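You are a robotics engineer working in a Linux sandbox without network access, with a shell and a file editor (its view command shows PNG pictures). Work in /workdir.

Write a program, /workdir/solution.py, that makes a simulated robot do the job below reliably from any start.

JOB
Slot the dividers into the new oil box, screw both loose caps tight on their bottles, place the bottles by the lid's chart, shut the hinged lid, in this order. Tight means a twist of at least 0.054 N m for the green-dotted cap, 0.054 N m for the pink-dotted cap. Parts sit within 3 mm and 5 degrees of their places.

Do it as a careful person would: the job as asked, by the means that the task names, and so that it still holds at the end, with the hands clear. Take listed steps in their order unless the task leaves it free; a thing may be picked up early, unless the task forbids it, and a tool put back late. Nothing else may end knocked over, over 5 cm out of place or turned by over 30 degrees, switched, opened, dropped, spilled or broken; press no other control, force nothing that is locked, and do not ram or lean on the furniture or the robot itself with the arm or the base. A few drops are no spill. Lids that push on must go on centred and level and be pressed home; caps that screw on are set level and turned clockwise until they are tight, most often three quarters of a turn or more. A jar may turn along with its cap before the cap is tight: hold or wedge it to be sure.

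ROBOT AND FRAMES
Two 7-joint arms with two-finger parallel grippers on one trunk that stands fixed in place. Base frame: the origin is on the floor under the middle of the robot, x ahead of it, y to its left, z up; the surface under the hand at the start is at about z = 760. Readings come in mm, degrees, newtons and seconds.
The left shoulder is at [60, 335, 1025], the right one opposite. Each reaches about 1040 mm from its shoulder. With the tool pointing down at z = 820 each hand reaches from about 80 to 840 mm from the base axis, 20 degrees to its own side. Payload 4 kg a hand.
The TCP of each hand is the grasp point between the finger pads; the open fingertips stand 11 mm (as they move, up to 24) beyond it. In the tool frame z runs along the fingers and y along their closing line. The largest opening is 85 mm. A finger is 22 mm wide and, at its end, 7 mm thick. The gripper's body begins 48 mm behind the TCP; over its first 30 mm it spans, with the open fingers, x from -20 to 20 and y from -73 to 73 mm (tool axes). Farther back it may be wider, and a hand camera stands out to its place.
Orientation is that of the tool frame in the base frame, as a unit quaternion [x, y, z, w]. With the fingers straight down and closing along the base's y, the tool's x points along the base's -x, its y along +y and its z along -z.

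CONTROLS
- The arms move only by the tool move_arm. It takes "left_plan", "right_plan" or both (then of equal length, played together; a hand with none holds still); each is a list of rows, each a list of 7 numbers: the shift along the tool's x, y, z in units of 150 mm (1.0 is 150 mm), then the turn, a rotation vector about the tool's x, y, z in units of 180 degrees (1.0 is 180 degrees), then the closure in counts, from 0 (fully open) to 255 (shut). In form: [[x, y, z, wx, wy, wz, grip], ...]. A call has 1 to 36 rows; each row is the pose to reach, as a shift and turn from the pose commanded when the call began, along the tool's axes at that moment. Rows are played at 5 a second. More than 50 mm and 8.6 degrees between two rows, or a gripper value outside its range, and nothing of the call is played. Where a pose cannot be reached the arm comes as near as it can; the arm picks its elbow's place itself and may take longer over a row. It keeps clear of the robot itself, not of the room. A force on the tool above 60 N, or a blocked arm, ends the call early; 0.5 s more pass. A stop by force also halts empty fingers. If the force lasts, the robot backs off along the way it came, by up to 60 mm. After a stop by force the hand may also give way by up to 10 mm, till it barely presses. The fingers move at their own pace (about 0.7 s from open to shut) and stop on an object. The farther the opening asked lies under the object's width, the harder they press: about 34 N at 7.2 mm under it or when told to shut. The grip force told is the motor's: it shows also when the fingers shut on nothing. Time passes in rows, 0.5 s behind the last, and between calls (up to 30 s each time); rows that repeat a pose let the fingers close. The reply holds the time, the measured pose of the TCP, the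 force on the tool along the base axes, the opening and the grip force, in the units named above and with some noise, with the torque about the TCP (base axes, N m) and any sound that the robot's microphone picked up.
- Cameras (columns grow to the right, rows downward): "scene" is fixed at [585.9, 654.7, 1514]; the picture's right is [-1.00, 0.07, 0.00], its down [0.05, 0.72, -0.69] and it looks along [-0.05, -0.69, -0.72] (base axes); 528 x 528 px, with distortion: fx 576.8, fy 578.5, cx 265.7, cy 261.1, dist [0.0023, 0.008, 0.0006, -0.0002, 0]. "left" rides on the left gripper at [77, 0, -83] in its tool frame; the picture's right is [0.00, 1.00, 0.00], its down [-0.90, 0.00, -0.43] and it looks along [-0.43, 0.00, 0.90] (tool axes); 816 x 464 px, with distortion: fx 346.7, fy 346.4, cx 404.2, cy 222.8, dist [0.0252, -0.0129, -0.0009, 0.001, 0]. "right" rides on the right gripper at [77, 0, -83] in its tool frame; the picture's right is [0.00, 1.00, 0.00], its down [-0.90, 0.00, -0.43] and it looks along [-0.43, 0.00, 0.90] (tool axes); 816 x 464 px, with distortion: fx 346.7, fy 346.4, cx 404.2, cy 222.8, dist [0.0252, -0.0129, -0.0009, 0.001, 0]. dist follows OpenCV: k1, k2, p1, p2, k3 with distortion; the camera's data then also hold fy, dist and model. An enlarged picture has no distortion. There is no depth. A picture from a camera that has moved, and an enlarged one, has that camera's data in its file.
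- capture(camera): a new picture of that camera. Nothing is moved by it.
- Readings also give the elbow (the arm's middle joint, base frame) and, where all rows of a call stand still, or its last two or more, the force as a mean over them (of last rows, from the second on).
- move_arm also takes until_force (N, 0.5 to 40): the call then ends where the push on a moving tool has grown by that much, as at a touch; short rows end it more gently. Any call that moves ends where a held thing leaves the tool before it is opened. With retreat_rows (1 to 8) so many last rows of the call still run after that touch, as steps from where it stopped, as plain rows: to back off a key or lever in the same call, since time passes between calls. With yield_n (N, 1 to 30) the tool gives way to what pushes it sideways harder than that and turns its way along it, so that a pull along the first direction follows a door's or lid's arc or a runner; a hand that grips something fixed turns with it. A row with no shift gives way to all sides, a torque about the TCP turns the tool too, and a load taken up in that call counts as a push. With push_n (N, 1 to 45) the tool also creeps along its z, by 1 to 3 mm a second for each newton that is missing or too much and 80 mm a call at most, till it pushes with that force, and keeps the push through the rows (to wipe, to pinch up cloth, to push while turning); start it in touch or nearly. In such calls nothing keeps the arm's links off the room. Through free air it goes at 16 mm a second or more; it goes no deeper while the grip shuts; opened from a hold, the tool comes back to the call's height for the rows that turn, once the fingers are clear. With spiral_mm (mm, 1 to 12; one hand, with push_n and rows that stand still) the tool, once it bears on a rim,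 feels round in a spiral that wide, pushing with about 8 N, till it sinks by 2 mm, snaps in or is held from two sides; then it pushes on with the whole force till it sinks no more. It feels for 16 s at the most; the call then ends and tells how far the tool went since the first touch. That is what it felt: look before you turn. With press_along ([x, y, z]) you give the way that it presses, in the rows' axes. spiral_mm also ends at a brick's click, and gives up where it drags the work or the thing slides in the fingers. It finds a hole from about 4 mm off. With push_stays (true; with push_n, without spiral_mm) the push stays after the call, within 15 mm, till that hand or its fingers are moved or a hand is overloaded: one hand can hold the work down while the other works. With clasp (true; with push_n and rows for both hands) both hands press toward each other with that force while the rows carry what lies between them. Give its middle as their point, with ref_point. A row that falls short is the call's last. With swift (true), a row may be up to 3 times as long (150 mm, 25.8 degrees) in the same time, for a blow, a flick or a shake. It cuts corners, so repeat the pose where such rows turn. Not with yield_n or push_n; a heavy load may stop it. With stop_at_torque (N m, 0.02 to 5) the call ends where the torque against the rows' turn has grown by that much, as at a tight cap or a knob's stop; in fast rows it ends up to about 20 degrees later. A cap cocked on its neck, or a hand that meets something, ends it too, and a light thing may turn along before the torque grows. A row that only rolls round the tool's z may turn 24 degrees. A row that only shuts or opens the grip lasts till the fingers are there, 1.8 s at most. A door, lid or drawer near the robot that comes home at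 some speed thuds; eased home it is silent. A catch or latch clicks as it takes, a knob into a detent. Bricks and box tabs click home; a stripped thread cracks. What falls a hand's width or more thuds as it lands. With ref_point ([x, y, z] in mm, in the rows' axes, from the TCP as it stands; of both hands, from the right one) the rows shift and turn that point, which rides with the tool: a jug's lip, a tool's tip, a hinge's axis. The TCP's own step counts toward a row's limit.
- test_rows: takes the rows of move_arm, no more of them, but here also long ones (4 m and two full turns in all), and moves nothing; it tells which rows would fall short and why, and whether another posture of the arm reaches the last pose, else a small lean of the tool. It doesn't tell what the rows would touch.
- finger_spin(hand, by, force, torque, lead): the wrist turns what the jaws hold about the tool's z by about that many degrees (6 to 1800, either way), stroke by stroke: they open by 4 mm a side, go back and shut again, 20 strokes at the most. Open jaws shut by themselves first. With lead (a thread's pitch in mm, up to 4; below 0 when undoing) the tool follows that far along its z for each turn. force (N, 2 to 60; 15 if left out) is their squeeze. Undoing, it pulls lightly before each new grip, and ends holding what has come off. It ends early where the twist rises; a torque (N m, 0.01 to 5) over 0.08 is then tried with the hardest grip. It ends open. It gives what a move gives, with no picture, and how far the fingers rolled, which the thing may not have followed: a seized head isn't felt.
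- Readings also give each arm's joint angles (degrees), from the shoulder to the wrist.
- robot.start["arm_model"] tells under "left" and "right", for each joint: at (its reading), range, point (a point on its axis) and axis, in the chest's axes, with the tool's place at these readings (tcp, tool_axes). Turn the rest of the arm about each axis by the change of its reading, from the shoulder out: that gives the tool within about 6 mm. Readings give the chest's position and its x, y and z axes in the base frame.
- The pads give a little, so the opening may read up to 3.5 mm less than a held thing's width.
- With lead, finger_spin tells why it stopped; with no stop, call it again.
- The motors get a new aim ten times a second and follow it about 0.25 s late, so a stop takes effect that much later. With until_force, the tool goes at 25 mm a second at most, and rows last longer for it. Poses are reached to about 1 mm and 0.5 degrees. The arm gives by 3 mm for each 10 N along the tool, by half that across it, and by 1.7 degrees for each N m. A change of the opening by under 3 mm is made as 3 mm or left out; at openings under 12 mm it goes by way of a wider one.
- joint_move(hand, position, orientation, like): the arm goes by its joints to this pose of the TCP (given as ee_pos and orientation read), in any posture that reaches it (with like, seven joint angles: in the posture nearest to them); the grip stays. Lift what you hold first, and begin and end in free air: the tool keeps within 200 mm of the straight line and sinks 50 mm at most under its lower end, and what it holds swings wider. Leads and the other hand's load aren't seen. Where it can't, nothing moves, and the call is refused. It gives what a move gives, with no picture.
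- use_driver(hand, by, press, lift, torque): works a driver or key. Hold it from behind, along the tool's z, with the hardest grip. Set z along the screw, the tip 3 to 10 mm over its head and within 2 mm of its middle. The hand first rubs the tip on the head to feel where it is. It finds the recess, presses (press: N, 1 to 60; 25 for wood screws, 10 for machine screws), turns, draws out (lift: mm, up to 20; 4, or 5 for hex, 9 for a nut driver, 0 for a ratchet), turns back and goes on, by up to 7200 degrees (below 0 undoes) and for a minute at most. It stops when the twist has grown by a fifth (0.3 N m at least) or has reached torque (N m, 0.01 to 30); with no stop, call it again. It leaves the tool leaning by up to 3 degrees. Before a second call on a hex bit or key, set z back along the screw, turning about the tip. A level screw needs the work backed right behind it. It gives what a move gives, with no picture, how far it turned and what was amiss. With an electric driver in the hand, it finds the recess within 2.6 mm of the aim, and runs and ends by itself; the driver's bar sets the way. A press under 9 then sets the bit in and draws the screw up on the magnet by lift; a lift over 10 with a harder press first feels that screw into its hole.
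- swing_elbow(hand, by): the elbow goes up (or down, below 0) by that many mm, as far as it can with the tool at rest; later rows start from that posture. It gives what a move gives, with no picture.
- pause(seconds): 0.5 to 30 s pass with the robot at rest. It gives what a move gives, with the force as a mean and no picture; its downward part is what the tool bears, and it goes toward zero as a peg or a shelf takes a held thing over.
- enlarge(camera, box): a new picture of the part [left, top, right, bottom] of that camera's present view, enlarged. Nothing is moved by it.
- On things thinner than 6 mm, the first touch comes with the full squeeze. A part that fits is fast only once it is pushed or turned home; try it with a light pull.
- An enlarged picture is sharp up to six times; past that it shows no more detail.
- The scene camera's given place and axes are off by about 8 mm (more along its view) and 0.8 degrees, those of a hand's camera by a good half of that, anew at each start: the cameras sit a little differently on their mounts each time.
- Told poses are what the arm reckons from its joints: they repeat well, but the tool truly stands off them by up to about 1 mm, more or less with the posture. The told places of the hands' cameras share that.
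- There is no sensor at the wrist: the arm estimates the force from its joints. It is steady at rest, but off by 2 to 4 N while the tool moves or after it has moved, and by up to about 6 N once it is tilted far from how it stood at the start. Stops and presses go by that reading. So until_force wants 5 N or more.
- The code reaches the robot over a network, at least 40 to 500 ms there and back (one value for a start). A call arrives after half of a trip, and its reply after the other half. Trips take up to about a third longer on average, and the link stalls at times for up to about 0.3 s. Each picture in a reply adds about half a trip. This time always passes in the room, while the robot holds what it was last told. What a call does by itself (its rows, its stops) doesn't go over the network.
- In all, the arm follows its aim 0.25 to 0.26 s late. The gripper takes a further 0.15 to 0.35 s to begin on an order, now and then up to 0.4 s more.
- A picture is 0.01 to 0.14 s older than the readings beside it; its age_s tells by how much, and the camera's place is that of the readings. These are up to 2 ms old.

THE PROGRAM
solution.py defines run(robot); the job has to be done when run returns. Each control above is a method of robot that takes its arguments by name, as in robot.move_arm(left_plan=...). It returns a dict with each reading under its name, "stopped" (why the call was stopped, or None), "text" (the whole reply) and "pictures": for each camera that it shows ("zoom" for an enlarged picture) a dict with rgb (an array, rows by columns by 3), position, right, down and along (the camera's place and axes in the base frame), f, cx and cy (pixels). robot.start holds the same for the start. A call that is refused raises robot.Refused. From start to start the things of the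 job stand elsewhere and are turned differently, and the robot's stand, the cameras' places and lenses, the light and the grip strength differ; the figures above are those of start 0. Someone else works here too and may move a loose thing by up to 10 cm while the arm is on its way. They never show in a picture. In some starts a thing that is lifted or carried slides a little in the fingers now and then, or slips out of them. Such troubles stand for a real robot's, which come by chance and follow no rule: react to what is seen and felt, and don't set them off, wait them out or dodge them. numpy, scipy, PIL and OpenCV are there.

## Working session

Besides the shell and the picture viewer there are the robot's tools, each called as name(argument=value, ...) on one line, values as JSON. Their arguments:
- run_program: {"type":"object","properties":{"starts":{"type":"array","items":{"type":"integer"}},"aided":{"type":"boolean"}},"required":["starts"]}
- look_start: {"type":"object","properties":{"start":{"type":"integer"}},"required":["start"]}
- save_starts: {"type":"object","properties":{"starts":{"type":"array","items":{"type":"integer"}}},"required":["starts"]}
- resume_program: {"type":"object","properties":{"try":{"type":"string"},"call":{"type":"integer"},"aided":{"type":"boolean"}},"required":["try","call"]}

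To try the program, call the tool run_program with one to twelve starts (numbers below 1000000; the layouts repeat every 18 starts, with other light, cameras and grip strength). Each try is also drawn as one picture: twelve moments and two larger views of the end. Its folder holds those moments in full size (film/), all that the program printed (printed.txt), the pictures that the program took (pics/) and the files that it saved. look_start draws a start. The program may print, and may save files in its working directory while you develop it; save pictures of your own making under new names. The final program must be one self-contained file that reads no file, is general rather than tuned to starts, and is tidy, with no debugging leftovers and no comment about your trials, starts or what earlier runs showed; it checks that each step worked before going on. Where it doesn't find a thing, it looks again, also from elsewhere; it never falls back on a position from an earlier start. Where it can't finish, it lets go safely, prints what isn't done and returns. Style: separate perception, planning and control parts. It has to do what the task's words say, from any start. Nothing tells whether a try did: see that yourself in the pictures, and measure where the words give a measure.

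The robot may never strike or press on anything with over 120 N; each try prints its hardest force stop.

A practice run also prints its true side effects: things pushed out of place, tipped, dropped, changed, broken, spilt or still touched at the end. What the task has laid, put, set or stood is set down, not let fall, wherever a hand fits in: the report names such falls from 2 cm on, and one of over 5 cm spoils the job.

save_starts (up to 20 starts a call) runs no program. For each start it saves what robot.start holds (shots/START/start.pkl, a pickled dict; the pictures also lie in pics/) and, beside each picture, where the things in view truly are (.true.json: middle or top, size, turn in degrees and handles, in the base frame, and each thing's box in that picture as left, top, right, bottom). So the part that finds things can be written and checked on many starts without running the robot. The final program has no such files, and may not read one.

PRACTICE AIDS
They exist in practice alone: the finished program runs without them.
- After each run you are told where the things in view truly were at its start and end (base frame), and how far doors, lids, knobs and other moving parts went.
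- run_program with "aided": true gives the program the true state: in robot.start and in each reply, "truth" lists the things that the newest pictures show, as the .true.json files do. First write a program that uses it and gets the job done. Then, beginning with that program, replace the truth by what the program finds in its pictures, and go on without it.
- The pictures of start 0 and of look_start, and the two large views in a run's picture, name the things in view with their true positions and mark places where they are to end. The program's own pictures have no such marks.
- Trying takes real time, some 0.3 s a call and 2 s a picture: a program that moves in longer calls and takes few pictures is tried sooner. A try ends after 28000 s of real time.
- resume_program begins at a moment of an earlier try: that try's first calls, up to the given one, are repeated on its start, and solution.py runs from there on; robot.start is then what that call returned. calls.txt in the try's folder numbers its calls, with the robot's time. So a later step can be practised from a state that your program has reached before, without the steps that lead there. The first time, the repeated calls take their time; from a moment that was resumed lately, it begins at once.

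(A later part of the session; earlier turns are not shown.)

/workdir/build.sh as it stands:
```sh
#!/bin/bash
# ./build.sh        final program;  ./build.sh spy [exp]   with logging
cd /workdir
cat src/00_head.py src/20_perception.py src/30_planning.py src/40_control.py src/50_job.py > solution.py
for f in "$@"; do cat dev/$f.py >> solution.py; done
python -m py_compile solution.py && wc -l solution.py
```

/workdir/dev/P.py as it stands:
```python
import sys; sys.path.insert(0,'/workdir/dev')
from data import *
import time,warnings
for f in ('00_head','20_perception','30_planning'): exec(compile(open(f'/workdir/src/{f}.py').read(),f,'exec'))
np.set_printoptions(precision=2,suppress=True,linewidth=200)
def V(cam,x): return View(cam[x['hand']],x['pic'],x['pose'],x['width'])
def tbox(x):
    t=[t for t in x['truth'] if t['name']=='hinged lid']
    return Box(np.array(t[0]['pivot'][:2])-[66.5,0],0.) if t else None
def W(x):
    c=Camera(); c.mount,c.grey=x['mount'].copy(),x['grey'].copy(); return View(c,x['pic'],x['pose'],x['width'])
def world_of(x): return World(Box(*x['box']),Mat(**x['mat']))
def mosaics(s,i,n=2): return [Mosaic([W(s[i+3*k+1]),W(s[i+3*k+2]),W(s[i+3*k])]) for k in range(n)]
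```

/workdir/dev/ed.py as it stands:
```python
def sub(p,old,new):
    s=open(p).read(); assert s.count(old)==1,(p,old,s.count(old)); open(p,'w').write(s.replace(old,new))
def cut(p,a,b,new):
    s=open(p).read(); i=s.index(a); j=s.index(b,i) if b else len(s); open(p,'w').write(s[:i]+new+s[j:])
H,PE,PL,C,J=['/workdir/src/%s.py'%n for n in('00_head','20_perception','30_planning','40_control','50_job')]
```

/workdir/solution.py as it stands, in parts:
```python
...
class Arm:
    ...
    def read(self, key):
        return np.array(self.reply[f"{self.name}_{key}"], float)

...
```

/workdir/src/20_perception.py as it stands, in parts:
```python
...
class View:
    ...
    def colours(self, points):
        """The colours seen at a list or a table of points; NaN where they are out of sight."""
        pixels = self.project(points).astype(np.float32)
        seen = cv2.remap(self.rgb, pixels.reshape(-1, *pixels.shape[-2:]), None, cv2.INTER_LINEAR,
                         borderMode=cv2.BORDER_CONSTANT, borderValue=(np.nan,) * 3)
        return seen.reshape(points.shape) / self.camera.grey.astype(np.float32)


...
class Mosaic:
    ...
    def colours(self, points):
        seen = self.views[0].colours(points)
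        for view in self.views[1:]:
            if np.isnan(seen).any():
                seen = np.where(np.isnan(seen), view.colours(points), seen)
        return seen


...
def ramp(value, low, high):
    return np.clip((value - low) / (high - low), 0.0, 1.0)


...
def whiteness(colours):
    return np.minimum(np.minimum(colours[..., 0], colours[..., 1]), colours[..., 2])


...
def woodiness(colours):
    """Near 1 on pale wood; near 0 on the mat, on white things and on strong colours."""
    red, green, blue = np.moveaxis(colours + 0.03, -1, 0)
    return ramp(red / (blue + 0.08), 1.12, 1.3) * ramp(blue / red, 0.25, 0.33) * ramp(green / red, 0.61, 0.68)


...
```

```bash
cd /workdir/dev; cat t_fd.py; cat t_box.py | head -30; cat > /tmp/e.py <<'E'
from ed import *
sub(PE,'''    """Near 1 on pale wood; near 0 on the mat, on white things and on strong colours."""
    red, green, blue = np.moveaxis(colours + 0.03, -1, 0)
    return ramp(red / (blue + 0.08), 1.12, 1.3) * ramp(blue / red, 0.25, 0.33) * ramp(green / red, 0.61, 0.68)
''','''    """Near 1 on pale wood, also where glare bleaches it; near 0 on the mat and on strong colours."""
    red, green, blue = np.moveaxis(colours + 0.03, -1, 0)
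    hue = ramp(red / (blue + 0.08), 1.12, 1.3) * ramp(blue / red, 0.25, 0.33) * ramp(green / red, 0.61, 0.68)
    return np.maximum(hue, ramp(whiteness(colours), 1.45, 1.62))
''')
E
PYTHONPATH=.:$PYTHONPATH python /tmp/e.py
```

```text
import sys
from P import *
def tdiv(t): return Divider(np.array(t['centre']),t['yaw'],t['size'][0])
for r in runs(*sys.argv[1:]):
    s=shots(r); xs=[x for x in s if x['tag']=='experiment']
    sv=[]; prev=-9
    for i,x in enumerate(s):
        if x['tag']=='survey_dividers' and x['target'] is not None:
            if i-prev>2: sv.append([])
            sv[-1].append(Mosaic([W(x),W(s[i+1])])); sv[-1][-1].x=x; prev=i
    ex=[]
    for k in range(0,len(xs),3):
        ex.append([W(x) for x in xs[k:k+3]]); ex[-1][-1].x=xs[k+2]
    holders=[]; seen=set()
    for g in sv+ex:
        if len(g)<2: continue
        x=g[-1].x; T=[t for t in x['truth'] if 'divider' in t['name']]
        key=str([(t['centre'],t['tilt']) for t in T])
        if key in seen: continue
        seen.add(key)
        w=world_of(x); w.holders=holders; inbox=[t for t in T if w.box.holds(np.array(t['centre']))]; w.seated=len(inbox); T=[t for t in T if t not in inbox]
        t0=time.time(); ds=find_dividers(g,w);  row=[]
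        holders=holders or [d.holder for d in ds]
        for t in T:
            d=min(ds,key=lambda d:norm(d.middle-t['centre']),default=None); stand=t['tilt'] in(0,180)
            if d is None or norm((d.middle-t['centre'])[:2])>12: row.append('MISS%d'%t['tilt']); continue
            e=(d.middle-t['centre']); ok=d.length==t['size'][0] and bool(d.roll)!=stand
            row.append('.' if ok and stand and norm(e)<2.2 else '[%d]%s L%.0f y%.0f r%.0f p%.0f'%(t['tilt'],e.round(0).astype(int).tolist(),d.length-t['size'][0],(d.yaw-t['yaw']+90)%180-90,d.roll,d.pitch))
        print(r[-3:],len(g),len(ds),*row,'%.1fs'%(time.time()-t0))
from P import *
C={}
for r in runs(*sys.argv[1:]):
    s=shots(r); cam={'left':Camera(),'right':Camera()}; t=time.time()
    v=V(cam,s[0]); b=spot_box(v); tb=tbox(s[0])
    if b is None: print(r,'no box'); continue
    cam['right'].grey=grey_of_mat(v,b); out='%s coarse %s %.0f'%(r,b.centre-tb.centre,b.yaw)
    for h in('right','left'):
        xs=[x for x in s if x['tag']=='calib' and x['hand']==h]
        if not xs: continue
        vs=[V(cam,x) for x in xs]; cam[h].grey=np.nanmedian([grey_of_mat(v,b) for v in vs],axis=0)
        b2=fit_box(vs,b,True)
        if b2 is None: out+=' FAIL'; continue
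        b=b2; each=[fit_box([v],b) for v in vs]
        out+='\n   %s %s %.2f m %s g %s spread %s'%(h[0],b.centre-tbox(xs[0]).centre,b.yaw,cam[h].mount,cam[h].grey.round(),np.std([[*e.centre,e.yaw] for e in each if e],axis=0))+' n%d'%sum(e is not None for e in each)
    print(out,'%.1fs'%(time.time()-t)); C[r]={h:(c.mount,c.grey) for h,c in cam.items()}
old=pickle.load(open('/workdir/tmp/cal.pkl','rb')) if os.path.exists('/workdir/tmp/cal.pkl') else {}
pickle.dump({**old,**C},open('/workdir/tmp/cal.pkl','wb'))
```

```bash
cd /workdir/dev; (timeout 560 python t_fd.py 031 030 029 > /tmp/fd1.txt 2>&1 &  timeout 560 python t_fd.py 021 022 023 024 025 > /tmp/fd2.txt 2>&1; wait); cat /tmp/fd1.txt /tmp/fd2.txt | grep -v "4 \. \. \. \. " | cut -c1-150; cat /tmp/fd1.txt /tmp/fd2.txt | wc -l
```

```text
404 2 3 . . . 1.0s
207 2 2 . . 0.8s
404 3 3 . [114][-1, -1, -3] L-1 y0 r-79 p-0 . 2.2s
404 3 3 . [90][-1, 0, 0] L0 y0 r-90 p0 . 2.4s
404 3 3 . [90][-1, 0, 0] L0 y0 r-90 p0 . 2.4s
411 3 4 [115][-2, -2, -4] L-2 y0 r83 p-1 . . . 2.7s
411 3 4 [90][1, -2, 5] L-4 y1 r-82 p-2 . . . 2.4s
411 3 3 [90][-1, 1, 0] L0 y0 r-90 p0 . . 2.5s
198 5 1 [65][0, 0, -2] L0 y-0 r73 p-0 4.5s
303 2 3 . . . 0.8s
304 2 3 . . . 0.8s
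320 3 4 [69][0, -1, -6] L0 y-0 r-90 p0 . . . 1.6s
320 3 4 [69][0, -1, -6] L0 y-0 r-90 p0 . . . 1.7s
320 3 4 [69][1, -2, -1] L-1 y1 r-76 p-1 . . . 1.7s
320 3 4 [69][0, -1, -6] L0 y-0 r-90 p0 . . . 1.7s
321 3 3 [35][-1, -1, -4] L-4 y-0 r-44 p-2 . MISS3 . 2.8s
321 3 4 MISS85 . MISS98 . 3.1s
321 3 4 [87][3, 0, 2] L-0 y-1 r-67 p3 MISS87 MISS91 . 4.1s
321 3 4 [87][-11, -2, -1] L-0 y16 r96 p4 MISS87 [91][-5, 6, -6] L-4 y-58 r93 p0 [165][0, 9, 2] L9 y-2 r16 p-2 5.0s
322 3 4 [30][0, -4, -6] L-1 y-0 r-35 p2 . . . 1.8s
322 3 4 . . [90][1, -1, 0] L0 y-0 r90 p0 . 1.8s
322 3 4 . [105][-1, 3, -4] L8 y-1 r-86 p-1 [90][1, -1, 0] L0 y-0 r90 p0 . 2.5s
322 3 4 . [105][-1, 3, -4] L8 y-1 r-96 p1 [90][1, 0, 0] L0 y-1 r90 p0 [68][2, -2, -6] L0 y-0 r-90 p0 3.2s
321 2 3 . [90][-1, 1, 0] L0 y-0 r90 p0 . 1.4s
321 2 3 . [90][-1, 0, 0] L0 y1 r90 p0 . 1.4s
321 4 3 . [90][4, -3, 14] L-0 y-5 r-86 p-12 . 3.2s
322 4 4 [44][0, 2, -3] L-3 y-1 r-53 p4 . [4][0, 0, 0] L0 y0 r0 p0 . 2.3s
321 3 3 . [90][0, 1, -6] L0 y0 r90 p0 . 2.0s
321 2 3 . [90][-1, 0, 0] L0 y-0 r90 p0 . 1.4s
321 2 1 . 0.9s
322 3 4 [70][2, -3, -3] L-0 y1 r94 p-1 . . . 2.1s
322 3 4 [90][1, -1, 0] L0 y-0 r-90 p0 . . . 2.0s
322 3 4 [90][1, -1, 0] L0 y-0 r-90 p0 . . . 2.0s
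361 3 4 [0][1, 0, -2] L-0 y-1 r5 p7 . . . 2.2s
361 2 4 [0][0, 1, -10] L0 y0 r0 p0 . . . 0.8s
361 3 4 [90][0, 1, 0] L0 y0 r-90 p0 . [0][1, -3, 0] L-9 y0 r0 p0 . 2.1s
361 3 4 [90][1, 1, 0] L0 y-0 r-90 p0 . . . 2.2s
365 3 4 [90][1, -1, 0] L0 y-0 r90 p0 . . . 2.1s
365 3 4 [90][1, -2, 0] L0 y-1 r90 p0 . . . 2.1s
365 3 4 [90][0, -1, 0] L0 y-1 r90 p0 . . . 2.1s
365 3 4 [90][0, -2, 0] L0 y1 r90 p0 . . . 2.2s
365 3 4 [90][1, -1, 0] L0 y-0 r90 p0 . . . 2.3s
367 2 3 . [0][-1, 0, -10] L0 y1 r0 p0 . 0.8s
367 3 2 [90][-1, -3, -3] L5 y-0 r-92 p-2 . 2.0s
367 3 2 [90][-1, 0, 0] L0 y0 r-90 p0 . 1.9s
369 3 4 [72][0, -2, -2] L-0 y1 r-80 p-0 . . . 1.9s
369 3 4 [90][0, 0, 0] L0 y-0 r90 p0 . . . 2.2s
369 3 4 [90][-1, 0, 0] L0 y0 r90 p0 . . . 2.0s
369 3 3 . [87][-1, 3, -2] L-4 y-2 r-86 p6 . 2.1s
369 3 3 . [90][-1, 1, 0] L0 y-0 r-90 p0 . 2.1s
372 3 4 [0][2, -3, -4] L-0 y2 r9 p-6 . . . 2.2s
372 2 2 . . 1.4s
93
```

```bash
cd /workdir; ./build.sh; python -m pyflakes solution.py 2>&1 | head; python - <<'E'
import ast,re
src=open('solution.py').read(); t=ast.parse(src)
names=[]
for n in ast.walk(t):
    if isinstance(n,(ast.FunctionDef,ast.ClassDef)): names.append(n.name)
    if isinstance(n,ast.ImportFrom): names+= [a.name for a in n.names]
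for n in t.body:
    if isinstance(n,ast.Assign):
        for x in ast.walk(n.targets[0]):
            if isinstance(x,ast.Name): names.append(x.id)
for n in names:
    if len(re.findall(r'\b'+n+r'\b',src))<2: print('unused',n)
for f in ast.walk(t):
    if isinstance(f,ast.FunctionDef):
        loads={x.id for x in ast.walk(f) if isinstance(x,ast.Name) and isinstance(x.ctx,ast.Load)}
        st={x.id for x in ast.walk(f) if isinstance(x,ast.Name) and isinstance(x.ctx,ast.Store)}|{a.arg for a in f.args.args}
        u=st-loads-{'_','self'}
        if u: print(f.name,u)
L=[len(l) for l in src.split('\n')]
print(sum(l>120 for l in L),sum(l>130 for l in L),max(L))
E
./build.sh spy
```

```text
2375 solution.py
python3.13: No module named pyflakes
unused __add__
67 23 153
2473 solution.py
```

run_program(starts=[198,500,501,502,503,504,505,506,507,508,509,510], aided=true)

```text
start 198: the program ran to its end; ended at 1479 s after 754 calls; force stops 0; side effects: none; picture: runs/032_start198/film.png
truly, at the start (base frame, mm): long divider middle [660.0, -215.0, 785.0], turned -90.0 degrees; short divider middle [560.0, -215.0, 785.0], turned -90.0 degrees; long divider middle [610.0, -215.0, 785.0], turned -90.0 degrees; short divider middle [510.0, -215.0, 785.0], turned -90.0 degrees; patchouli oil bottle middle [600.0, 163.0, 799.0], turned -115.0 degrees; lime oil bottle middle [540.0, 105.0, 797.0], turned -78.0 degrees; clove oil bottle middle [660.0, 105.0, 799.0], turned -91.0 degrees; jasmine oil bottle middle [660.0, 221.0, 799.0], turned -104.0 degrees; chamomile oil bottle middle [608.0, 297.0, 773.0], turned -6.0 degrees; rose oil bottle middle [540.0, 159.0, 797.0], turned -80.0 degrees; pepper oil bottle middle [600.0, 101.0,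 799.0], turned -93.0 degrees; mandarin oil bottle middle [544.0, 299.0, 772.0], turned 173.0 degrees; juniper oil bottle middle [660.0, 159.0, 799.0], turned -69.0 degrees; green-dotted cap middle [432.0, 130.0, 770.0], turned -97.0 degrees; pink-dotted cap middle [495.0, 183.0, 778.0], turned -113.0 degrees; hinged lid middle [703.0, -20.0, 868.0], turned to 108.0 degrees (shut 0.0, open 108.0)
truly, at the end (base frame, mm): long divider middle [590.0, -1.0, 790.0], turned 0.0 degrees; short divider middle [610.0, -20.0, 790.0], turned -90.0 degrees; long divider middle [590.0, -39.0, 790.0], turned 0.0 degrees; short divider middle [570.0, -20.0, 790.0], turned -90.0 degrees; patchouli oil bottle middle [630.0, 16.0, 804.0], turned -145.0 degrees; lime oil bottle middle [630.0, -20.0, 802.0], turned -138.0 degrees; clove oil bottle middle [630.0, -57.0, 804.0], turned -136.0 degrees; jasmine oil bottle middle [591.0, 16.0, 804.0], turned -134.0 degrees; chamomile oil bottle middle [590.0, -19.0, 804.0], turned -90.0 degrees; rose oil bottle middle [590.0, -57.0, 802.0], turned 160.0 degrees; pepper oil bottle middle [550.0, 17.0, 804.0], turned -123.0 degrees; mandarin oil bottle middle [551.0, -20.0, 804.0], turned -160.0 degrees; juniper oil bottle middle [550.0, -57.0, 804.0], turned -93.0 degrees; green-dotted cap middle [630.0, -20.0, 825.0], turned -14.0 degrees; pink-dotted cap middle [590.0, -57.0, 825.0], turned 97.0 degrees; hinged lid middle [590.0, -20.0, 840.0], turned to -0.0 degrees (shut 0.0, open 108.0)
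truly, parts that move: hinged lid turns from 0 (shut) to 108 (open) degrees: 108 at the start, -0 to 108 on the way, -0 at the end
                                                                                                                                                                                                                                                                                                                                                                                                                                                                                                                                                                                                                                                                                                                                                                                                                                                                                                                                                                                                                                                                                                                                                                                                                                                                                                                                                                                                                                                                                                                                                                                                                                                                                                                                                                                                                                                                                                                                                                                                                                                                                                                                                                                                                                                                                                                                                            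                                                                                                                                                                                                                   
END t 1478.5 cpu 50

start 500: the program ran to its end; ended at 1085 s after 684 calls; force stops 0; side effects: none; picture: runs/032_start500/film.png
truly, at the start (base frame, mm): long divider middle [710.0, -165.0, 785.0], turned -90.0 degrees; short divider middle [610.0, -165.0, 785.0], turned -90.0 degrees; long divider middle [660.0, -165.0, 785.0], turned -90.0 degrees; short divider middle [560.0, -165.0, 785.0], turned -90.0 degrees; patchouli oil bottle middle [650.0, 213.0, 799.0], turned -115.0 degrees; lime oil bottle middle [576.0, 131.0, 797.0], turned 20.0 degrees; clove oil bottle middle [710.0, 155.0, 799.0], turned -91.0 degrees; jasmine oil bottle middle [672.0, 347.0, 773.0], turned 0.0 degrees; chamomile oil bottle middle [650.0, 267.0, 799.0], turned -67.0 degrees; rose oil bottle middle [590.0, 209.0, 797.0], turned -80.0 degrees; pepper oil bottle middle [667.0, 141.0, 799.0], turned -120.0 degrees; mandarin oil bottle middle [590.0, 271.0, 799.0], turned -106.0 degrees; juniper oil bottle middle [710.0, 209.0, 799.0], turned -69.0 degrees; green-dotted cap middle [496.0, 99.0, 778.0], turned 149.0 degrees; pink-dotted cap middle [533.0, 209.0, 778.0], turned -90.0 degrees; hinged lid middle [753.0, 30.0, 868.0], turned to 108.0 degrees (shut 0.0, open 108.0)
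truly, at the end (base frame, mm): long divider middle [641.0, 48.0, 790.0], turned -180.0 degrees; short divider middle [661.0, 29.0, 790.0], turned -90.0 degrees; long divider middle [641.0, 11.0, 790.0], turned 0.0 degrees; short divider middle [621.0, 29.0, 790.0], turned -90.0 degrees; patchouli oil bottle middle [679.0, 66.0, 804.0], turned -40.0 degrees; lime oil bottle middle [680.0, 29.0, 802.0], turned -73.0 degrees; clove oil bottle middle [681.0, -8.0, 804.0], turned -136.0 degrees; jasmine oil bottle middle [642.0, 66.0, 804.0], turned -58.0 degrees; chamomile oil bottle middle [642.0, 30.0, 804.0], turned -113.0 degrees; rose oil bottle middle [642.0, -7.0, 802.0], turned 157.0 degrees; pepper oil bottle middle [601.0, 67.0, 804.0], turned -150.0 degrees; mandarin oil bottle middle [602.0, 30.0, 804.0], turned -151.0 degrees; juniper oil bottle middle [601.0, -6.0, 804.0], turned -84.0 degrees; green-dotted cap middle [680.0, 29.0, 825.0], turned 42.0 degrees; pink-dotted cap middle [642.0, -7.0, 825.0], turned 124.0 degrees; hinged lid middle [641.0, 30.0, 840.0], turned to -0.0 degrees (shut 0.0, open 108.0)
truly, parts that move: hinged lid turns from 0 (shut) to 108 (open) degrees: 108 at the start, -0 to 108 on the way, -0 at the end
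                                                                                                                                                                                                                                                                                                                                                                                                                                                                                                                                                                                                                                                                                                                                                                                                                                                                                                                                                                                                                                                                                                                                                                                                                                                                                                                                                                                                                                                                                                                                                                                                                                                                                                                                                                                                                                                                                                                                                                                                                                                                                                                                                                                                                                                                                                                                                                                                                                                                                                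                                                                               
END t 1084.6 cpu 38

start 501: the program ran to its end; ended at 1205 s after 700 calls; force stops 0; side effects: none; picture: runs/032_start501/film.png
truly, at the start (base frame, mm): long divider middle [610.0, -215.0, 785.0], turned -90.0 degrees; short divider middle [510.0, -215.0, 785.0], turned -90.0 degrees; long divider middle [560.0, -215.0, 785.0], turned -90.0 degrees; short divider middle [460.0, -215.0, 785.0], turned -90.0 degrees; patchouli oil bottle middle [550.0, 163.0, 799.0], turned -115.0 degrees; lime oil bottle middle [490.0, 105.0, 797.0], turned -78.0 degrees; clove oil bottle middle [609.0, 85.0, 799.0], turned -1.0 degrees; jasmine oil bottle middle [607.0, 297.0, 790.0], turned -179.0 degrees; chamomile oil bottle middle [556.0, 304.0, 790.0], turned 178.0 degrees; rose oil bottle middle [490.0, 159.0, 797.0], turned -80.0 degrees; pepper oil bottle middle [550.0, 101.0, 799.0], turned -93.0 degrees; mandarin oil bottle middle [449.0, 227.0, 799.0], turned -150.0 degrees; juniper oil bottle middle [617.0, 179.0, 799.0], turned 21.0 degrees; green-dotted cap middle [375.0, 88.0, 770.0], turned 80.0 degrees; pink-dotted cap middle [433.0, 159.0, 778.0], turned -90.0 degrees; hinged lid middle [653.0, -20.0, 868.0], turned to 108.0 degrees (shut 0.0, open 108.0)
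truly, at the end (base frame, mm): long divider middle [540.0, -2.0, 790.0], turned 0.0 degrees; short divider middle [560.0, -20.0, 790.0], turned -90.0 degrees; long divider middle [540.0, -39.0, 790.0], turned 0.0 degrees; short divider middle [520.0, -20.0, 790.0], turned -90.0 degrees; patchouli oil bottle middle [580.0, 17.0, 804.0], turned -40.0 degrees; lime oil bottle middle [580.0, -19.0, 802.0], turned -174.0 degrees; clove oil bottle middle [580.0, -57.0, 804.0], turned -16.0 degrees; jasmine oil bottle middle [540.0, 18.0, 804.0], turned 136.0 degrees; chamomile oil bottle middle [539.0, -19.0, 804.0], turned 133.0 degrees; rose oil bottle middle [540.0, -57.0, 802.0], turned 163.0 degrees; pepper oil bottle middle [500.0, 17.0, 804.0], turned -123.0 degrees; mandarin oil bottle middle [501.0, -19.0, 804.0], turned 180.0 degrees; juniper oil bottle middle [501.0, -56.0, 804.0], turned -9.0 degrees; green-dotted cap middle [580.0, -19.0, 825.0], turned -93.0 degrees; pink-dotted cap middle [540.0, -57.0, 825.0], turned 77.0 degrees; hinged lid middle [540.0, -20.0, 840.0], turned to -0.0 degrees (shut 0.0, open 108.0)
truly, parts that move: hinged lid turns from 0 (shut) to 108 (open) degrees: 108 at the start, -0 to 108 on the way, -0 at the end
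                                                                                                                                                                                                                                                                                                                                                                                                                                                                                                                                                                                                                                                                                                                                                                                                                                                                                                                                                                                                                                                                                                                                                                                                                                                                                                                                                                                                                                                                                                                                                                                                                                                                                                                                                                                                                                                                                                                                                                                                                                                                                                                                                                                                                                                                                                                                                                                                                                                                                                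                                                                               
END t 1204.9 cpu 42

start 502: the program ran to its end; ended at 974 s after 633 calls; force stops 0; side effects: none; picture: runs/032_start502/film.png
truly, at the start (base frame, mm): long divider middle [610.0, -215.0, 785.0], turned -90.0 degrees; short divider middle [510.0, -215.0, 785.0], turned -90.0 degrees; long divider middle [560.0, -215.0, 785.0], turned -90.0 degrees; short divider middle [460.0, -215.0, 785.0], turned -90.0 degrees; patchouli oil bottle middle [553.0, 145.0, 799.0], turned 27.0 degrees; lime oil bottle middle [454.0, 101.0, 797.0], turned -180.0 degrees; clove oil bottle middle [610.0, 105.0, 799.0], turned -91.0 degrees; jasmine oil bottle middle [637.0, 337.0, 790.0], turned -25.0 degrees; chamomile oil bottle middle [587.0, 303.0, 790.0], turned -52.0 degrees; rose oil bottle middle [490.0, 159.0, 797.0], turned -80.0 degrees; pepper oil bottle middle [550.0, 101.0, 799.0], turned -93.0 degrees; mandarin oil bottle middle [469.0, 216.0, 799.0], turned 93.0 degrees; juniper oil bottle middle [610.0, 159.0, 799.0], turned -69.0 degrees; green-dotted cap middle [415.0, 78.0, 778.0], turned -42.0 degrees; pink-dotted cap middle [424.0, 184.0, 778.0], turned 54.0 degrees; hinged lid middle [653.0, -20.0, 868.0], turned to 108.0 degrees (shut 0.0, open 108.0)
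truly, at the end (base frame, mm): long divider middle [541.0, -2.0, 790.0], turned 0.0 degrees; short divider middle [561.0, -21.0, 790.0], turned -90.0 degrees; long divider middle [541.0, -39.0, 790.0], turned 0.0 degrees; short divider middle [521.0, -21.0, 790.0], turned -90.0 degrees; patchouli oil bottle middle [581.0, 16.0, 804.0], turned -3.0 degrees; lime oil bottle middle [581.0, -20.0, 802.0], turned 104.0 degrees; clove oil bottle middle [581.0, -56.0, 804.0], turned -121.0 degrees; jasmine oil bottle middle [541.0, 18.0, 804.0], turned -70.0 degrees; chamomile oil bottle middle [541.0, -19.0, 804.0], turned -97.0 degrees; rose oil bottle middle [542.0, -56.0, 802.0], turned 171.0 degrees; pepper oil bottle middle [500.0, 16.0, 804.0], turned -63.0 degrees; mandarin oil bottle middle [502.0, -20.0, 804.0], turned 63.0 degrees; juniper oil bottle middle [501.0, -56.0, 804.0], turned -99.0 degrees; green-dotted cap middle [581.0, -20.0, 825.0], turned 173.0 degrees; pink-dotted cap middle [542.0, -56.0, 825.0], turned -101.0 degrees; hinged lid middle [541.0, -20.0, 840.0], turned to -0.0 degrees (shut 0.0, open 108.0)
truly, parts that move: hinged lid turns from 0 (shut) to 108 (open) degrees: 108 at the start, -0 to 108 on the way, -0 at the end
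                                                                                                                                                                                                                                                                                                                                                                                                                                                                                                                                                                                                                                                                                                                                                                                                                                                                                                                                                                                                                                                                                                                                                                                                                                                                                                                                                                                                                                                                                                                                                                                                                                                                                                                                                                                                                                                                                                                                                                                                                                                                                                                                                                                                                                                                                                                                                                                                                                                                                                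                                                                                
END t 974.2 cpu 37

start 503: the program ran to its end; ended at 551 s after 290 calls; force stops 0; side effects: none; picture: runs/032_start503/film.png
truly, at the start (base frame, mm): long divider middle [710.0, -215.0, 785.0], turned -90.0 degrees; short divider middle [610.0, -215.0, 785.0], turned -90.0 degrees; long divider middle [660.0, -215.0, 785.0], turned -90.0 degrees; short divider middle [560.0, -215.0, 785.0], turned -90.0 degrees; patchouli oil bottle middle [637.0, 145.0, 799.0], turned 110.0 degrees; lime oil bottle middle [590.0, 105.0, 797.0], turned -78.0 degrees; clove oil bottle middle [725.0, 107.0, 799.0], turned -100.0 degrees; jasmine oil bottle middle [735.0, 228.0, 799.0], turned 16.0 degrees; chamomile oil bottle middle [693.0, 225.0, 799.0], turned -84.0 degrees; rose oil bottle middle [590.0, 159.0, 797.0], turned -80.0 degrees; pepper oil bottle middle [650.0, 101.0, 799.0], turned -93.0 degrees; mandarin oil bottle middle [562.0, 298.0, 773.0], turned 2.0 degrees; juniper oil bottle middle [735.0, 156.0, 799.0], turned 83.0 degrees; green-dotted cap middle [477.0, 63.0, 770.0], turned -87.0 degrees; pink-dotted cap middle [544.0, 148.0, 778.0], turned -138.0 degrees; hinged lid middle [753.0, -20.0, 868.0], turned to 108.0 degrees (shut 0.0, open 108.0)
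truly, at the end (base frame, mm): long divider middle [710.0, -215.0, 785.0], turned -90.0 degrees; short divider middle [610.0, -215.0, 785.0], turned -90.0 degrees; long divider middle [660.0, -215.0, 785.0], turned -90.0 degrees; short divider middle [560.0, -215.0, 785.0], turned -90.0 degrees; patchouli oil bottle middle [637.0, 145.0, 799.0], turned 110.0 degrees; lime oil bottle middle [590.0, 105.0, 797.0], turned -78.0 degrees; clove oil bottle middle [725.0, 107.0, 799.0], turned -100.0 degrees; jasmine oil bottle middle [735.0, 228.0, 799.0], turned 16.0 degrees; chamomile oil bottle middle [693.0, 225.0, 799.0], turned -84.0 degrees; rose oil bottle middle [590.0, 159.0, 797.0], turned -80.0 degrees; pepper oil bottle middle [650.0, 101.0, 799.0], turned -93.0 degrees; mandarin oil bottle middle [562.0, 298.0, 773.0], turned 2.0 degrees; juniper oil bottle middle [735.0, 156.0, 799.0], turned 83.0 degrees; green-dotted cap middle [477.0, 63.0, 770.0], turned -87.0 degrees; pink-dotted cap middle [544.0, 148.0, 778.0], turned -138.0 degrees; hinged lid middle [753.0, -20.0, 868.0], turned to 108.0 degrees (shut 0.0, open 108.0)
truly, parts that move: hinged lid turns from 0 (shut) to 108 (open) degrees: 108 at the start, 108 to 108 on the way, 108 at the end
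                                                                                                                                                                                                                                                                                                                                                                                                                                                                                                                                                                                                                                                                                                                                                                                                                                                                                                                                                                                                                                                                                                                                                                                                                                                                                                                                                                                                                                                                                                                                                                                                                                                                                                                                                                                                                                                                                                                                                                                                                                                                                                                                                                                                                                                                                                                                                                                                                                                                                                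                                                                                
END t 550.5 cpu 25

start 504: the program ran to its end; ended at 1278 s after 777 calls; force stops 0; side effects: none; picture: runs/032_start504/film.png
truly, at the start (base frame, mm): long divider middle [660.0, -215.0, 785.0], turned -90.0 degrees; short divider middle [560.0, -215.0, 785.0], turned -90.0 degrees; long divider middle [610.0, -215.0, 785.0], turned -90.0 degrees; short divider middle [510.0, -215.0, 785.0], turned -90.0 degrees; patchouli oil bottle middle [600.0, 163.0, 799.0], turned -115.0 degrees; lime oil bottle middle [540.0, 105.0, 797.0], turned -78.0 degrees; clove oil bottle middle [660.0, 105.0, 799.0], turned -91.0 degrees; jasmine oil bottle middle [660.0, 221.0, 799.0], turned -104.0 degrees; chamomile oil bottle middle [607.0, 297.0, 773.0], turned -6.0 degrees; rose oil bottle middle [540.0, 159.0, 797.0], turned -80.0 degrees; pepper oil bottle middle [600.0, 101.0, 799.0], turned -93.0 degrees; mandarin oil bottle middle [544.0, 299.0, 772.0], turned 173.0 degrees; juniper oil bottle middle [660.0, 159.0, 799.0], turned -69.0 degrees; green-dotted cap middle [432.0, 130.0, 770.0], turned -97.0 degrees; pink-dotted cap middle [495.0, 183.0, 778.0], turned -113.0 degrees; hinged lid middle [703.0, -20.0, 868.0], turned to 108.0 degrees (shut 0.0, open 108.0)
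truly, at the end (base frame, mm): long divider middle [590.0, -2.0, 790.0], turned 0.0 degrees; short divider middle [610.0, -21.0, 790.0], turned -90.0 degrees; long divider middle [590.0, -39.0, 790.0], turned 0.0 degrees; short divider middle [569.0, -21.0, 790.0], turned -90.0 degrees; patchouli oil bottle middle [630.0, 17.0, 804.0], turned -40.0 degrees; lime oil bottle middle [629.0, -20.0, 802.0], turned -135.0 degrees; clove oil bottle middle [630.0, -58.0, 804.0], turned -121.0 degrees; jasmine oil bottle middle [590.0, 17.0, 804.0], turned -134.0 degrees; chamomile oil bottle middle [590.0, -21.0, 804.0], turned -89.0 degrees; rose oil bottle middle [590.0, -58.0, 802.0], turned 154.0 degrees; pepper oil bottle middle [551.0, 16.0, 804.0], turned -123.0 degrees; mandarin oil bottle middle [550.0, -21.0, 804.0], turned -173.0 degrees; juniper oil bottle middle [551.0, -57.0, 804.0], turned -99.0 degrees; green-dotted cap middle [629.0, -20.0, 825.0], turned -11.0 degrees; pink-dotted cap middle [590.0, -58.0, 825.0], turned 92.0 degrees; hinged lid middle [590.0, -20.0, 840.0], turned to -0.0 degrees (shut 0.0, open 108.0)
truly, parts that move: hinged lid turns from 0 (shut) to 108 (open) degrees: 108 at the start, -0 to 108 on the way, -0 at the end
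                                                                                                                                                                                                                                                                                                                                                                                                                                                                                                                                                                                                                                                                                                                                                                                                                                                                                                                                                                                                                                                                                                                                                                                                                                                                                                                                                                                                                                                                                                                                                                                                                                                                                                                                                                                                                                                                                                                                                                                                                                                                                                                                                                                                                                                                                                                                                                                                                                                                                                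                                                                               
END t 1278.1 cpu 44

start 505: the program ran to its end; ended at 988 s after 686 calls; force stops 0; side effects: none; picture: runs/032_start505/film.png
truly, at the start (base frame, mm): long divider middle [560.0, -265.0, 785.0], turned -90.0 degrees; short divider middle [460.0, -265.0, 785.0], turned -90.0 degrees; long divider middle [510.0, -265.0, 785.0], turned -90.0 degrees; short divider middle [410.0, -265.0, 785.0], turned -90.0 degrees; patchouli oil bottle middle [500.0, 113.0, 799.0], turned -115.0 degrees; lime oil bottle middle [440.0, 55.0, 797.0], turned -78.0 degrees; clove oil bottle middle [560.0, 55.0, 799.0], turned -91.0 degrees; jasmine oil bottle middle [560.0, 171.0, 799.0], turned -104.0 degrees; chamomile oil bottle middle [541.0, 252.0, 772.0], turned -177.0 degrees; rose oil bottle middle [402.0, 100.0, 797.0], turned -25.0 degrees; pepper oil bottle middle [500.0, 51.0, 799.0], turned -93.0 degrees; mandarin oil bottle middle [462.0, 203.0, 799.0], turned -41.0 degrees; juniper oil bottle middle [560.0, 109.0, 799.0], turned -69.0 degrees; green-dotted cap middle [384.0, 12.0, 778.0], turned -172.0 degrees; pink-dotted cap middle [352.0, 105.0, 778.0], turned -176.0 degrees; hinged lid middle [603.0, -70.0, 868.0], turned to 108.0 degrees (shut 0.0, open 108.0)
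truly, at the end (base frame, mm): long divider middle [490.0, -52.0, 790.0], turned 0.0 degrees; short divider middle [510.0, -71.0, 790.0], turned -90.0 degrees; long divider middle [490.0, -89.0, 790.0], turned 0.0 degrees; short divider middle [470.0, -71.0, 790.0], turned -90.0 degrees; patchouli oil bottle middle [529.0, -33.0, 804.0], turned -25.0 degrees; lime oil bottle middle [529.0, -69.0, 802.0], turned -146.0 degrees; clove oil bottle middle [529.0, -107.0, 804.0], turned -121.0 degrees; jasmine oil bottle middle [491.0, -33.0, 804.0], turned -134.0 degrees; chamomile oil bottle middle [489.0, -70.0, 804.0], turned -173.0 degrees; rose oil bottle middle [489.0, -105.0, 802.0], turned -121.0 degrees; pepper oil bottle middle [451.0, -32.0, 804.0], turned -78.0 degrees; mandarin oil bottle middle [452.0, -69.0, 804.0], turned -71.0 degrees; juniper oil bottle middle [451.0, -107.0, 804.0], turned -84.0 degrees; green-dotted cap middle [529.0, -69.0, 825.0], turned 58.0 degrees; pink-dotted cap middle [489.0, -105.0, 825.0], turned 60.0 degrees; hinged lid middle [490.0, -70.0, 840.0], turned to -0.0 degrees (shut 0.0, open 108.0)
truly, parts that move: hinged lid turns from 0 (shut) to 108 (open) degrees: 108 at the start, -0 to 108 on the way, -0 at the end
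                                                                                                                                                                                                                                                                                                                                                                                                                                                                                                                                                                                                                                                                                                                                                                                                                                                                                                                                                                                                                                                                                                                                                                                                                                                                                                                                                                                                                                                                                                                                                                                                                                                                                                                                                                                                                                                                                                                                                                                                                                                                                                                                                                                                                                                                                                                                                                                                                                                                                                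                                                                                
END t 988.1 cpu 39

start 506: the program ran to its end; ended at 989 s after 664 calls; force stops 0; side effects: none; picture: runs/032_start506/film.png
truly, at the start (base frame, mm): long divider middle [560.0, -215.0, 785.0], turned -90.0 degrees; short divider middle [460.0, -215.0, 785.0], turned -90.0 degrees; long divider middle [510.0, -215.0, 785.0], turned -90.0 degrees; short divider middle [410.0, -215.0, 785.0], turned -90.0 degrees; patchouli oil bottle middle [493.0, 156.0, 799.0], turned -98.0 degrees; lime oil bottle middle [428.0, 116.0, 797.0], turned 76.0 degrees; clove oil bottle middle [560.0, 105.0, 799.0], turned -91.0 degrees; jasmine oil bottle middle [563.0, 301.0, 790.0], turned -167.0 degrees; chamomile oil bottle middle [511.0, 247.0, 799.0], turned 51.0 degrees; rose oil bottle middle [440.0, 159.0, 797.0], turned -80.0 degrees; pepper oil bottle middle [493.0, 109.0, 799.0], turned 74.0 degrees; mandarin oil bottle middle [404.0, 236.0, 799.0], turned -19.0 degrees; juniper oil bottle middle [560.0, 159.0, 799.0], turned -69.0 degrees; green-dotted cap middle [370.0, 121.0, 778.0], turned 88.0 degrees; pink-dotted cap middle [325.0, 175.0, 769.0], turned 152.0 degrees; hinged lid middle [603.0, -20.0, 868.0], turned to 108.0 degrees (shut 0.0, open 108.0)
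truly, at the end (base frame, mm): long divider middle [491.0, -3.0, 790.0], turned 0.0 degrees; short divider middle [511.0, -21.0, 790.0], turned -90.0 degrees; long divider middle [491.0, -39.0, 790.0], turned 0.0 degrees; short divider middle [471.0, -21.0, 790.0], turned -90.0 degrees; patchouli oil bottle middle [530.0, 16.0, 804.0], turned -8.0 degrees; lime oil bottle middle [531.0, -20.0, 802.0], turned -17.0 degrees; clove oil bottle middle [530.0, -59.0, 804.0], turned -91.0 degrees; jasmine oil bottle middle [490.0, 15.0, 804.0], turned 149.0 degrees; chamomile oil bottle middle [491.0, -20.0, 804.0], turned 22.0 degrees; rose oil bottle middle [491.0, -58.0, 802.0], turned 98.0 degrees; pepper oil bottle middle [451.0, 16.0, 804.0], turned 74.0 degrees; mandarin oil bottle middle [452.0, -21.0, 804.0], turned -49.0 degrees; juniper oil bottle middle [452.0, -57.0, 804.0], turned -99.0 degrees; green-dotted cap middle [531.0, -20.0, 825.0], turned -30.0 degrees; pink-dotted cap middle [491.0, -58.0, 825.0], turned -63.0 degrees; hinged lid middle [491.0, -21.0, 840.0], turned to -0.0 degrees (shut 0.0, open 108.0)
truly, parts that move: hinged lid turns from 0 (shut) to 108 (open) degrees: 108 at the start, -0 to 108 on the way, -0 at the end
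                                                                                                                                                                                                                                                                                                                                                                                                                                                                                                                                                                                                                                                                                                                                                                                                                                                                                                                                                                                                                                                                                                                                                                                                                                                                                                                                                                                                                                                                                                                                                                                                                                                                                                                                                                                                                                                                                                                                                                                                                                                                                                                                                                                                                                                                                                                                                                                                                                                                                                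                                                                                
END t 988.9 cpu 42

start 507: the program ran to its end; ended at 999 s after 660 calls; force stops 0; side effects: none; picture: runs/032_start507/film.png
truly, at the start (base frame, mm): long divider middle [610.0, -215.0, 785.0], turned -90.0 degrees; short divider middle [510.0, -215.0, 785.0], turned -90.0 degrees; long divider middle [560.0, -215.0, 785.0], turned -90.0 degrees; short divider middle [460.0, -215.0, 785.0], turned -90.0 degrees; patchouli oil bottle middle [550.0, 163.0, 799.0], turned -115.0 degrees; lime oil bottle middle [486.0, 74.0, 797.0], turned 103.0 degrees; clove oil bottle middle [593.0, 120.0, 799.0], turned 85.0 degrees; jasmine oil bottle middle [617.0, 253.0, 799.0], turned -33.0 degrees; chamomile oil bottle middle [550.0, 217.0, 799.0], turned -67.0 degrees; rose oil bottle middle [490.0, 159.0, 797.0], turned -80.0 degrees; pepper oil bottle middle [550.0, 101.0, 799.0], turned -93.0 degrees; mandarin oil bottle middle [470.0, 240.0, 799.0], turned -171.0 degrees; juniper oil bottle middle [634.0, 169.0, 799.0], turned -18.0 degrees; green-dotted cap middle [441.0, 3.0, 778.0], turned -69.0 degrees; pink-dotted cap middle [433.0, 159.0, 778.0], turned -90.0 degrees; hinged lid middle [653.0, -20.0, 868.0], turned to 108.0 degrees (shut 0.0, open 108.0)
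truly, at the end (base frame, mm): long divider middle [541.0, -2.0, 790.0], turned 0.0 degrees; short divider middle [562.0, -21.0, 790.0], turned -90.0 degrees; long divider middle [541.0, -39.0, 790.0], turned 0.0 degrees; short divider middle [522.0, -21.0, 790.0], turned -90.0 degrees; patchouli oil bottle middle [581.0, 17.0, 804.0], turned -130.0 degrees; lime oil bottle middle [581.0, -20.0, 802.0], turned 90.0 degrees; clove oil bottle middle [582.0, -56.0, 804.0], turned 40.0 degrees; jasmine oil bottle middle [543.0, 17.0, 804.0], turned -63.0 degrees; chamomile oil bottle middle [543.0, -20.0, 804.0], turned -97.0 degrees; rose oil bottle middle [541.0, -57.0, 802.0], turned 161.0 degrees; pepper oil bottle middle [502.0, 17.0, 804.0], turned -123.0 degrees; mandarin oil bottle middle [502.0, -19.0, 804.0], turned 159.0 degrees; juniper oil bottle middle [502.0, -56.0, 804.0], turned -48.0 degrees; green-dotted cap middle [581.0, -20.0, 825.0], turned -137.0 degrees; pink-dotted cap middle [541.0, -57.0, 825.0], turned 134.0 degrees; hinged lid middle [541.0, -20.0, 840.0], turned to -0.0 degrees (shut 0.0, open 108.0)
truly, parts that move: hinged lid turns from 0 (shut) to 108 (open) degrees: 108 at the start, -0 to 108 on the way, -0 at the end
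                                                                                                                                                                                                                                                                                                                                                                                                                                                                                                                                                                                                                                                                                                                                                                                                                                                                                                                                                                                                                                                                                                                                                                                                                                                                                                                                                                                                                                                                                                                                                                                                                                                                                                                                                                                                                                                                                                                                                                                                                                                                                                                                                                                                                                                                                                                                                                                                                                                                                                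                                                                                
END t 998.9 cpu 41

start 508: the program ran to its end; ended at 1128 s after 742 calls; force stops 0; side effects: none; picture: runs/032_start508/film.png
truly, at the start (base frame, mm): long divider middle [610.0, -115.0, 785.0], turned -90.0 degrees; short divider middle [510.0, -115.0, 785.0], turned -90.0 degrees; long divider middle [560.0, -115.0, 785.0], turned -90.0 degrees; short divider middle [460.0, -115.0, 785.0], turned -90.0 degrees; patchouli oil bottle middle [550.0, 263.0, 799.0], turned -115.0 degrees; lime oil bottle middle [497.0, 190.0, 797.0], turned 24.0 degrees; clove oil bottle middle [610.0, 205.0, 799.0], turned -91.0 degrees; jasmine oil bottle middle [654.0, 397.0, 773.0], turned -168.0 degrees; chamomile oil bottle middle [550.0, 317.0, 799.0], turned -67.0 degrees; rose oil bottle middle [490.0, 259.0, 797.0], turned -80.0 degrees; pepper oil bottle middle [550.0, 201.0, 799.0], turned -93.0 degrees; mandarin oil bottle middle [402.0, 337.0, 799.0], turned -60.0 degrees; juniper oil bottle middle [610.0, 259.0, 799.0], turned -69.0 degrees; green-dotted cap middle [379.0, 178.0, 769.0], turned -62.0 degrees; pink-dotted cap middle [381.0, 279.0, 769.0], turned 157.0 degrees; hinged lid middle [653.0, 80.0, 868.0], turned to 108.0 degrees (shut 0.0, open 108.0)
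truly, at the end (base frame, mm): long divider middle [540.0, 60.0, 790.0], turned 0.0 degrees; short divider middle [560.0, 79.0, 790.0], turned -90.0 degrees; long divider middle [540.0, 97.0, 790.0], turned 0.0 degrees; short divider middle [519.0, 79.0, 790.0], turned -90.0 degrees; patchouli oil bottle middle [579.0, 117.0, 804.0], turned -55.0 degrees; lime oil bottle middle [579.0, 79.0, 802.0], turned -71.0 degrees; clove oil bottle middle [579.0, 43.0, 804.0], turned -136.0 degrees; jasmine oil bottle middle [540.0, 116.0, 804.0], turned 111.0 degrees; chamomile oil bottle middle [539.0, 80.0, 804.0], turned -112.0 degrees; rose oil bottle middle [539.0, 43.0, 802.0], turned 159.0 degrees; pepper oil bottle middle [499.0, 116.0, 804.0], turned -123.0 degrees; mandarin oil bottle middle [499.0, 79.0, 804.0], turned -105.0 degrees; juniper oil bottle middle [500.0, 43.0, 804.0], turned -84.0 degrees; green-dotted cap middle [579.0, 79.0, 825.0], turned 161.0 degrees; pink-dotted cap middle [539.0, 43.0, 825.0], turned -27.0 degrees; hinged lid middle [540.0, 79.0, 840.0], turned to -0.0 degrees (shut 0.0, open 108.0)
truly, parts that move: hinged lid turns from 0 (shut) to 108 (open) degrees: 108 at the start, -0 to 108 on the way, -0 at the end
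                                                                                                                                                                                                                                                                                                                                                                                                                                                                                                                                                                                                                                                                                                                                                                                                                                                                                                                                                                                                                                                                                                                                                                                                                                                                                                                                                                                                                                                                                                                                                                                                                                                                                                                                                                                                                                                                                                                                                                                                                                                                                                                                                                                                                                                                                                                                                                                                                                                                                                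                                                                               
END t 1128.2 cpu 56

start 509: the program ran to its end; ended at 1241 s after 835 calls; force stops 0; side effects: none; picture: runs/032_start509/film.png
truly, at the start (base frame, mm): long divider middle [710.0, -165.0, 785.0], turned -90.0 degrees; short divider middle [610.0, -165.0, 785.0], turned -90.0 degrees; long divider middle [660.0, -165.0, 785.0], turned -90.0 degrees; short divider middle [560.0, -165.0, 785.0], turned -90.0 degrees; patchouli oil bottle middle [650.0, 213.0, 799.0], turned -115.0 degrees; lime oil bottle middle [587.0, 140.0, 797.0], turned -163.0 degrees; clove oil bottle middle [710.0, 155.0, 799.0], turned -91.0 degrees; jasmine oil bottle middle [730.0, 343.0, 772.0], turned -1.0 degrees; chamomile oil bottle middle [651.0, 298.0, 799.0], turned -112.0 degrees; rose oil bottle middle [590.0, 209.0, 797.0], turned -80.0 degrees; pepper oil bottle middle [637.0, 171.0, 799.0], turned -1.0 degrees; mandarin oil bottle middle [567.0, 303.0, 799.0], turned 28.0 degrees; juniper oil bottle middle [704.0, 223.0, 799.0], turned -116.0 degrees; green-dotted cap middle [504.0, 127.0, 778.0], turned -27.0 degrees; pink-dotted cap middle [475.0, 236.0, 770.0], turned 88.0 degrees; hinged lid middle [753.0, 30.0, 868.0], turned to 108.0 degrees (shut 0.0, open 108.0)
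truly, at the end (base frame, mm): long divider middle [641.0, 48.0, 790.0], turned 0.0 degrees; short divider middle [661.0, 30.0, 790.0], turned -90.0 degrees; long divider middle [641.0, 11.0, 790.0], turned 0.0 degrees; short divider middle [620.0, 30.0, 790.0], turned -90.0 degrees; patchouli oil bottle middle [681.0, 66.0, 804.0], turned -40.0 degrees; lime oil bottle middle [681.0, 31.0, 802.0], turned 107.0 degrees; clove oil bottle middle [681.0, -6.0, 804.0], turned -136.0 degrees; jasmine oil bottle middle [642.0, 67.0, 804.0], turned -74.0 degrees; chamomile oil bottle middle [641.0, 31.0, 804.0], turned -157.0 degrees; rose oil bottle middle [641.0, -7.0, 802.0], turned 165.0 degrees; pepper oil bottle middle [602.0, 68.0, 804.0], turned 44.0 degrees; mandarin oil bottle middle [602.0, 32.0, 804.0], turned -18.0 degrees; juniper oil bottle middle [602.0, -6.0, 804.0], turned -131.0 degrees; green-dotted cap middle [681.0, 31.0, 825.0], turned -131.0 degrees; pink-dotted cap middle [641.0, -7.0, 825.0], turned -164.0 degrees; hinged lid middle [641.0, 30.0, 840.0], turned to -0.0 degrees (shut 0.0, open 108.0)
truly, parts that move: hinged lid turns from 0 (shut) to 108 (open) degrees: 108 at the start, -0 to 108 on the way, -0 at the end
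                                                                                                                                                                                                                                                                                                                                                                                                                                                                                                                                                                                                                                                                                                                                                                                                                                                                                                                                                                                                                                                                                                                                                                                                                                                                                                                                                                                                                                                                                                                                                                                                                                                                                                                                                                                                                                                                                                                                                                                                                                                                                                                                                                                                                                                                                                                                                                                                                                                                                                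                                                                               
END t 1240.9 cpu 55

start 510: the program ran to its end; ended at 1097 s after 628 calls; force stops 0; side effects: none; picture: runs/032_start510/film.png
truly, at the start (base frame, mm): long divider middle [560.0, -165.0, 785.0], turned -90.0 degrees; short divider middle [460.0, -165.0, 785.0], turned -90.0 degrees; long divider middle [510.0, -165.0, 785.0], turned -90.0 degrees; short divider middle [410.0, -165.0, 785.0], turned -90.0 degrees; patchouli oil bottle middle [500.0, 213.0, 799.0], turned -115.0 degrees; lime oil bottle middle [439.0, 139.0, 797.0], turned -81.0 degrees; clove oil bottle middle [556.0, 136.0, 799.0], turned 137.0 degrees; jasmine oil bottle middle [537.0, 380.0, 790.0], turned -19.0 degrees; chamomile oil bottle middle [532.0, 272.0, 799.0], turned 95.0 degrees; rose oil bottle middle [416.0, 198.0, 797.0], turned -80.0 degrees; pepper oil bottle middle [497.0, 122.0, 799.0], turned 68.0 degrees; mandarin oil bottle middle [399.0, 246.0, 799.0], turned -11.0 degrees; juniper oil bottle middle [587.0, 228.0, 799.0], turned 14.0 degrees; green-dotted cap middle [352.0, 141.0, 778.0], turned 115.0 degrees; pink-dotted cap middle [329.0, 227.0, 769.0], turned -104.0 degrees; hinged lid middle [603.0, 30.0, 868.0], turned to 108.0 degrees (shut 0.0, open 108.0)
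truly, at the end (base frame, mm): long divider middle [490.0, 47.0, 790.0], turned 0.0 degrees; short divider middle [510.0, 28.0, 790.0], turned -90.0 degrees; long divider middle [490.0, 10.0, 790.0], turned 0.0 degrees; short divider middle [470.0, 28.0, 790.0], turned -90.0 degrees; patchouli oil bottle middle [531.0, 66.0, 804.0], turned -145.0 degrees; lime oil bottle middle [530.0, 29.0, 802.0], turned 180.0 degrees; clove oil bottle middle [530.0, -8.0, 804.0], turned 92.0 degrees; jasmine oil bottle middle [491.0, 65.0, 804.0], turned -64.0 degrees; chamomile oil bottle middle [490.0, 29.0, 804.0], turned 65.0 degrees; rose oil bottle middle [490.0, -8.0, 802.0], turned 164.0 degrees; pepper oil bottle middle [451.0, 66.0, 804.0], turned 112.0 degrees; mandarin oil bottle middle [451.0, 29.0, 804.0], turned -41.0 degrees; juniper oil bottle middle [452.0, -8.0, 804.0], turned -17.0 degrees; green-dotted cap middle [530.0, 29.0, 825.0], turned 11.0 degrees; pink-dotted cap middle [490.0, -8.0, 825.0], turned 94.0 degrees; hinged lid middle [490.0, 29.0, 840.0], turned to -0.0 degrees (shut 0.0, open 108.0)
truly, parts that move: hinged lid turns from 0 (shut) to 108 (open) degrees: 108 at the start, -0 to 108 on the way, -0 at the end
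                                                                                                                                                                                                                                                                                                                                                                                                                                                                                                                                                                                                                                                                                                                                                                                                                                                                                                                                                                                                                                                                                                                                                                                                                                                                                                                                                                                                                                                                                                                                                                                                                                                                                                                                                                                                                                                                                                                                                                                                                                                                                                                                                                                                                                                                                                                                                                                                                                                                                                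                                                                               
END t 1097.0 cpu 40
```

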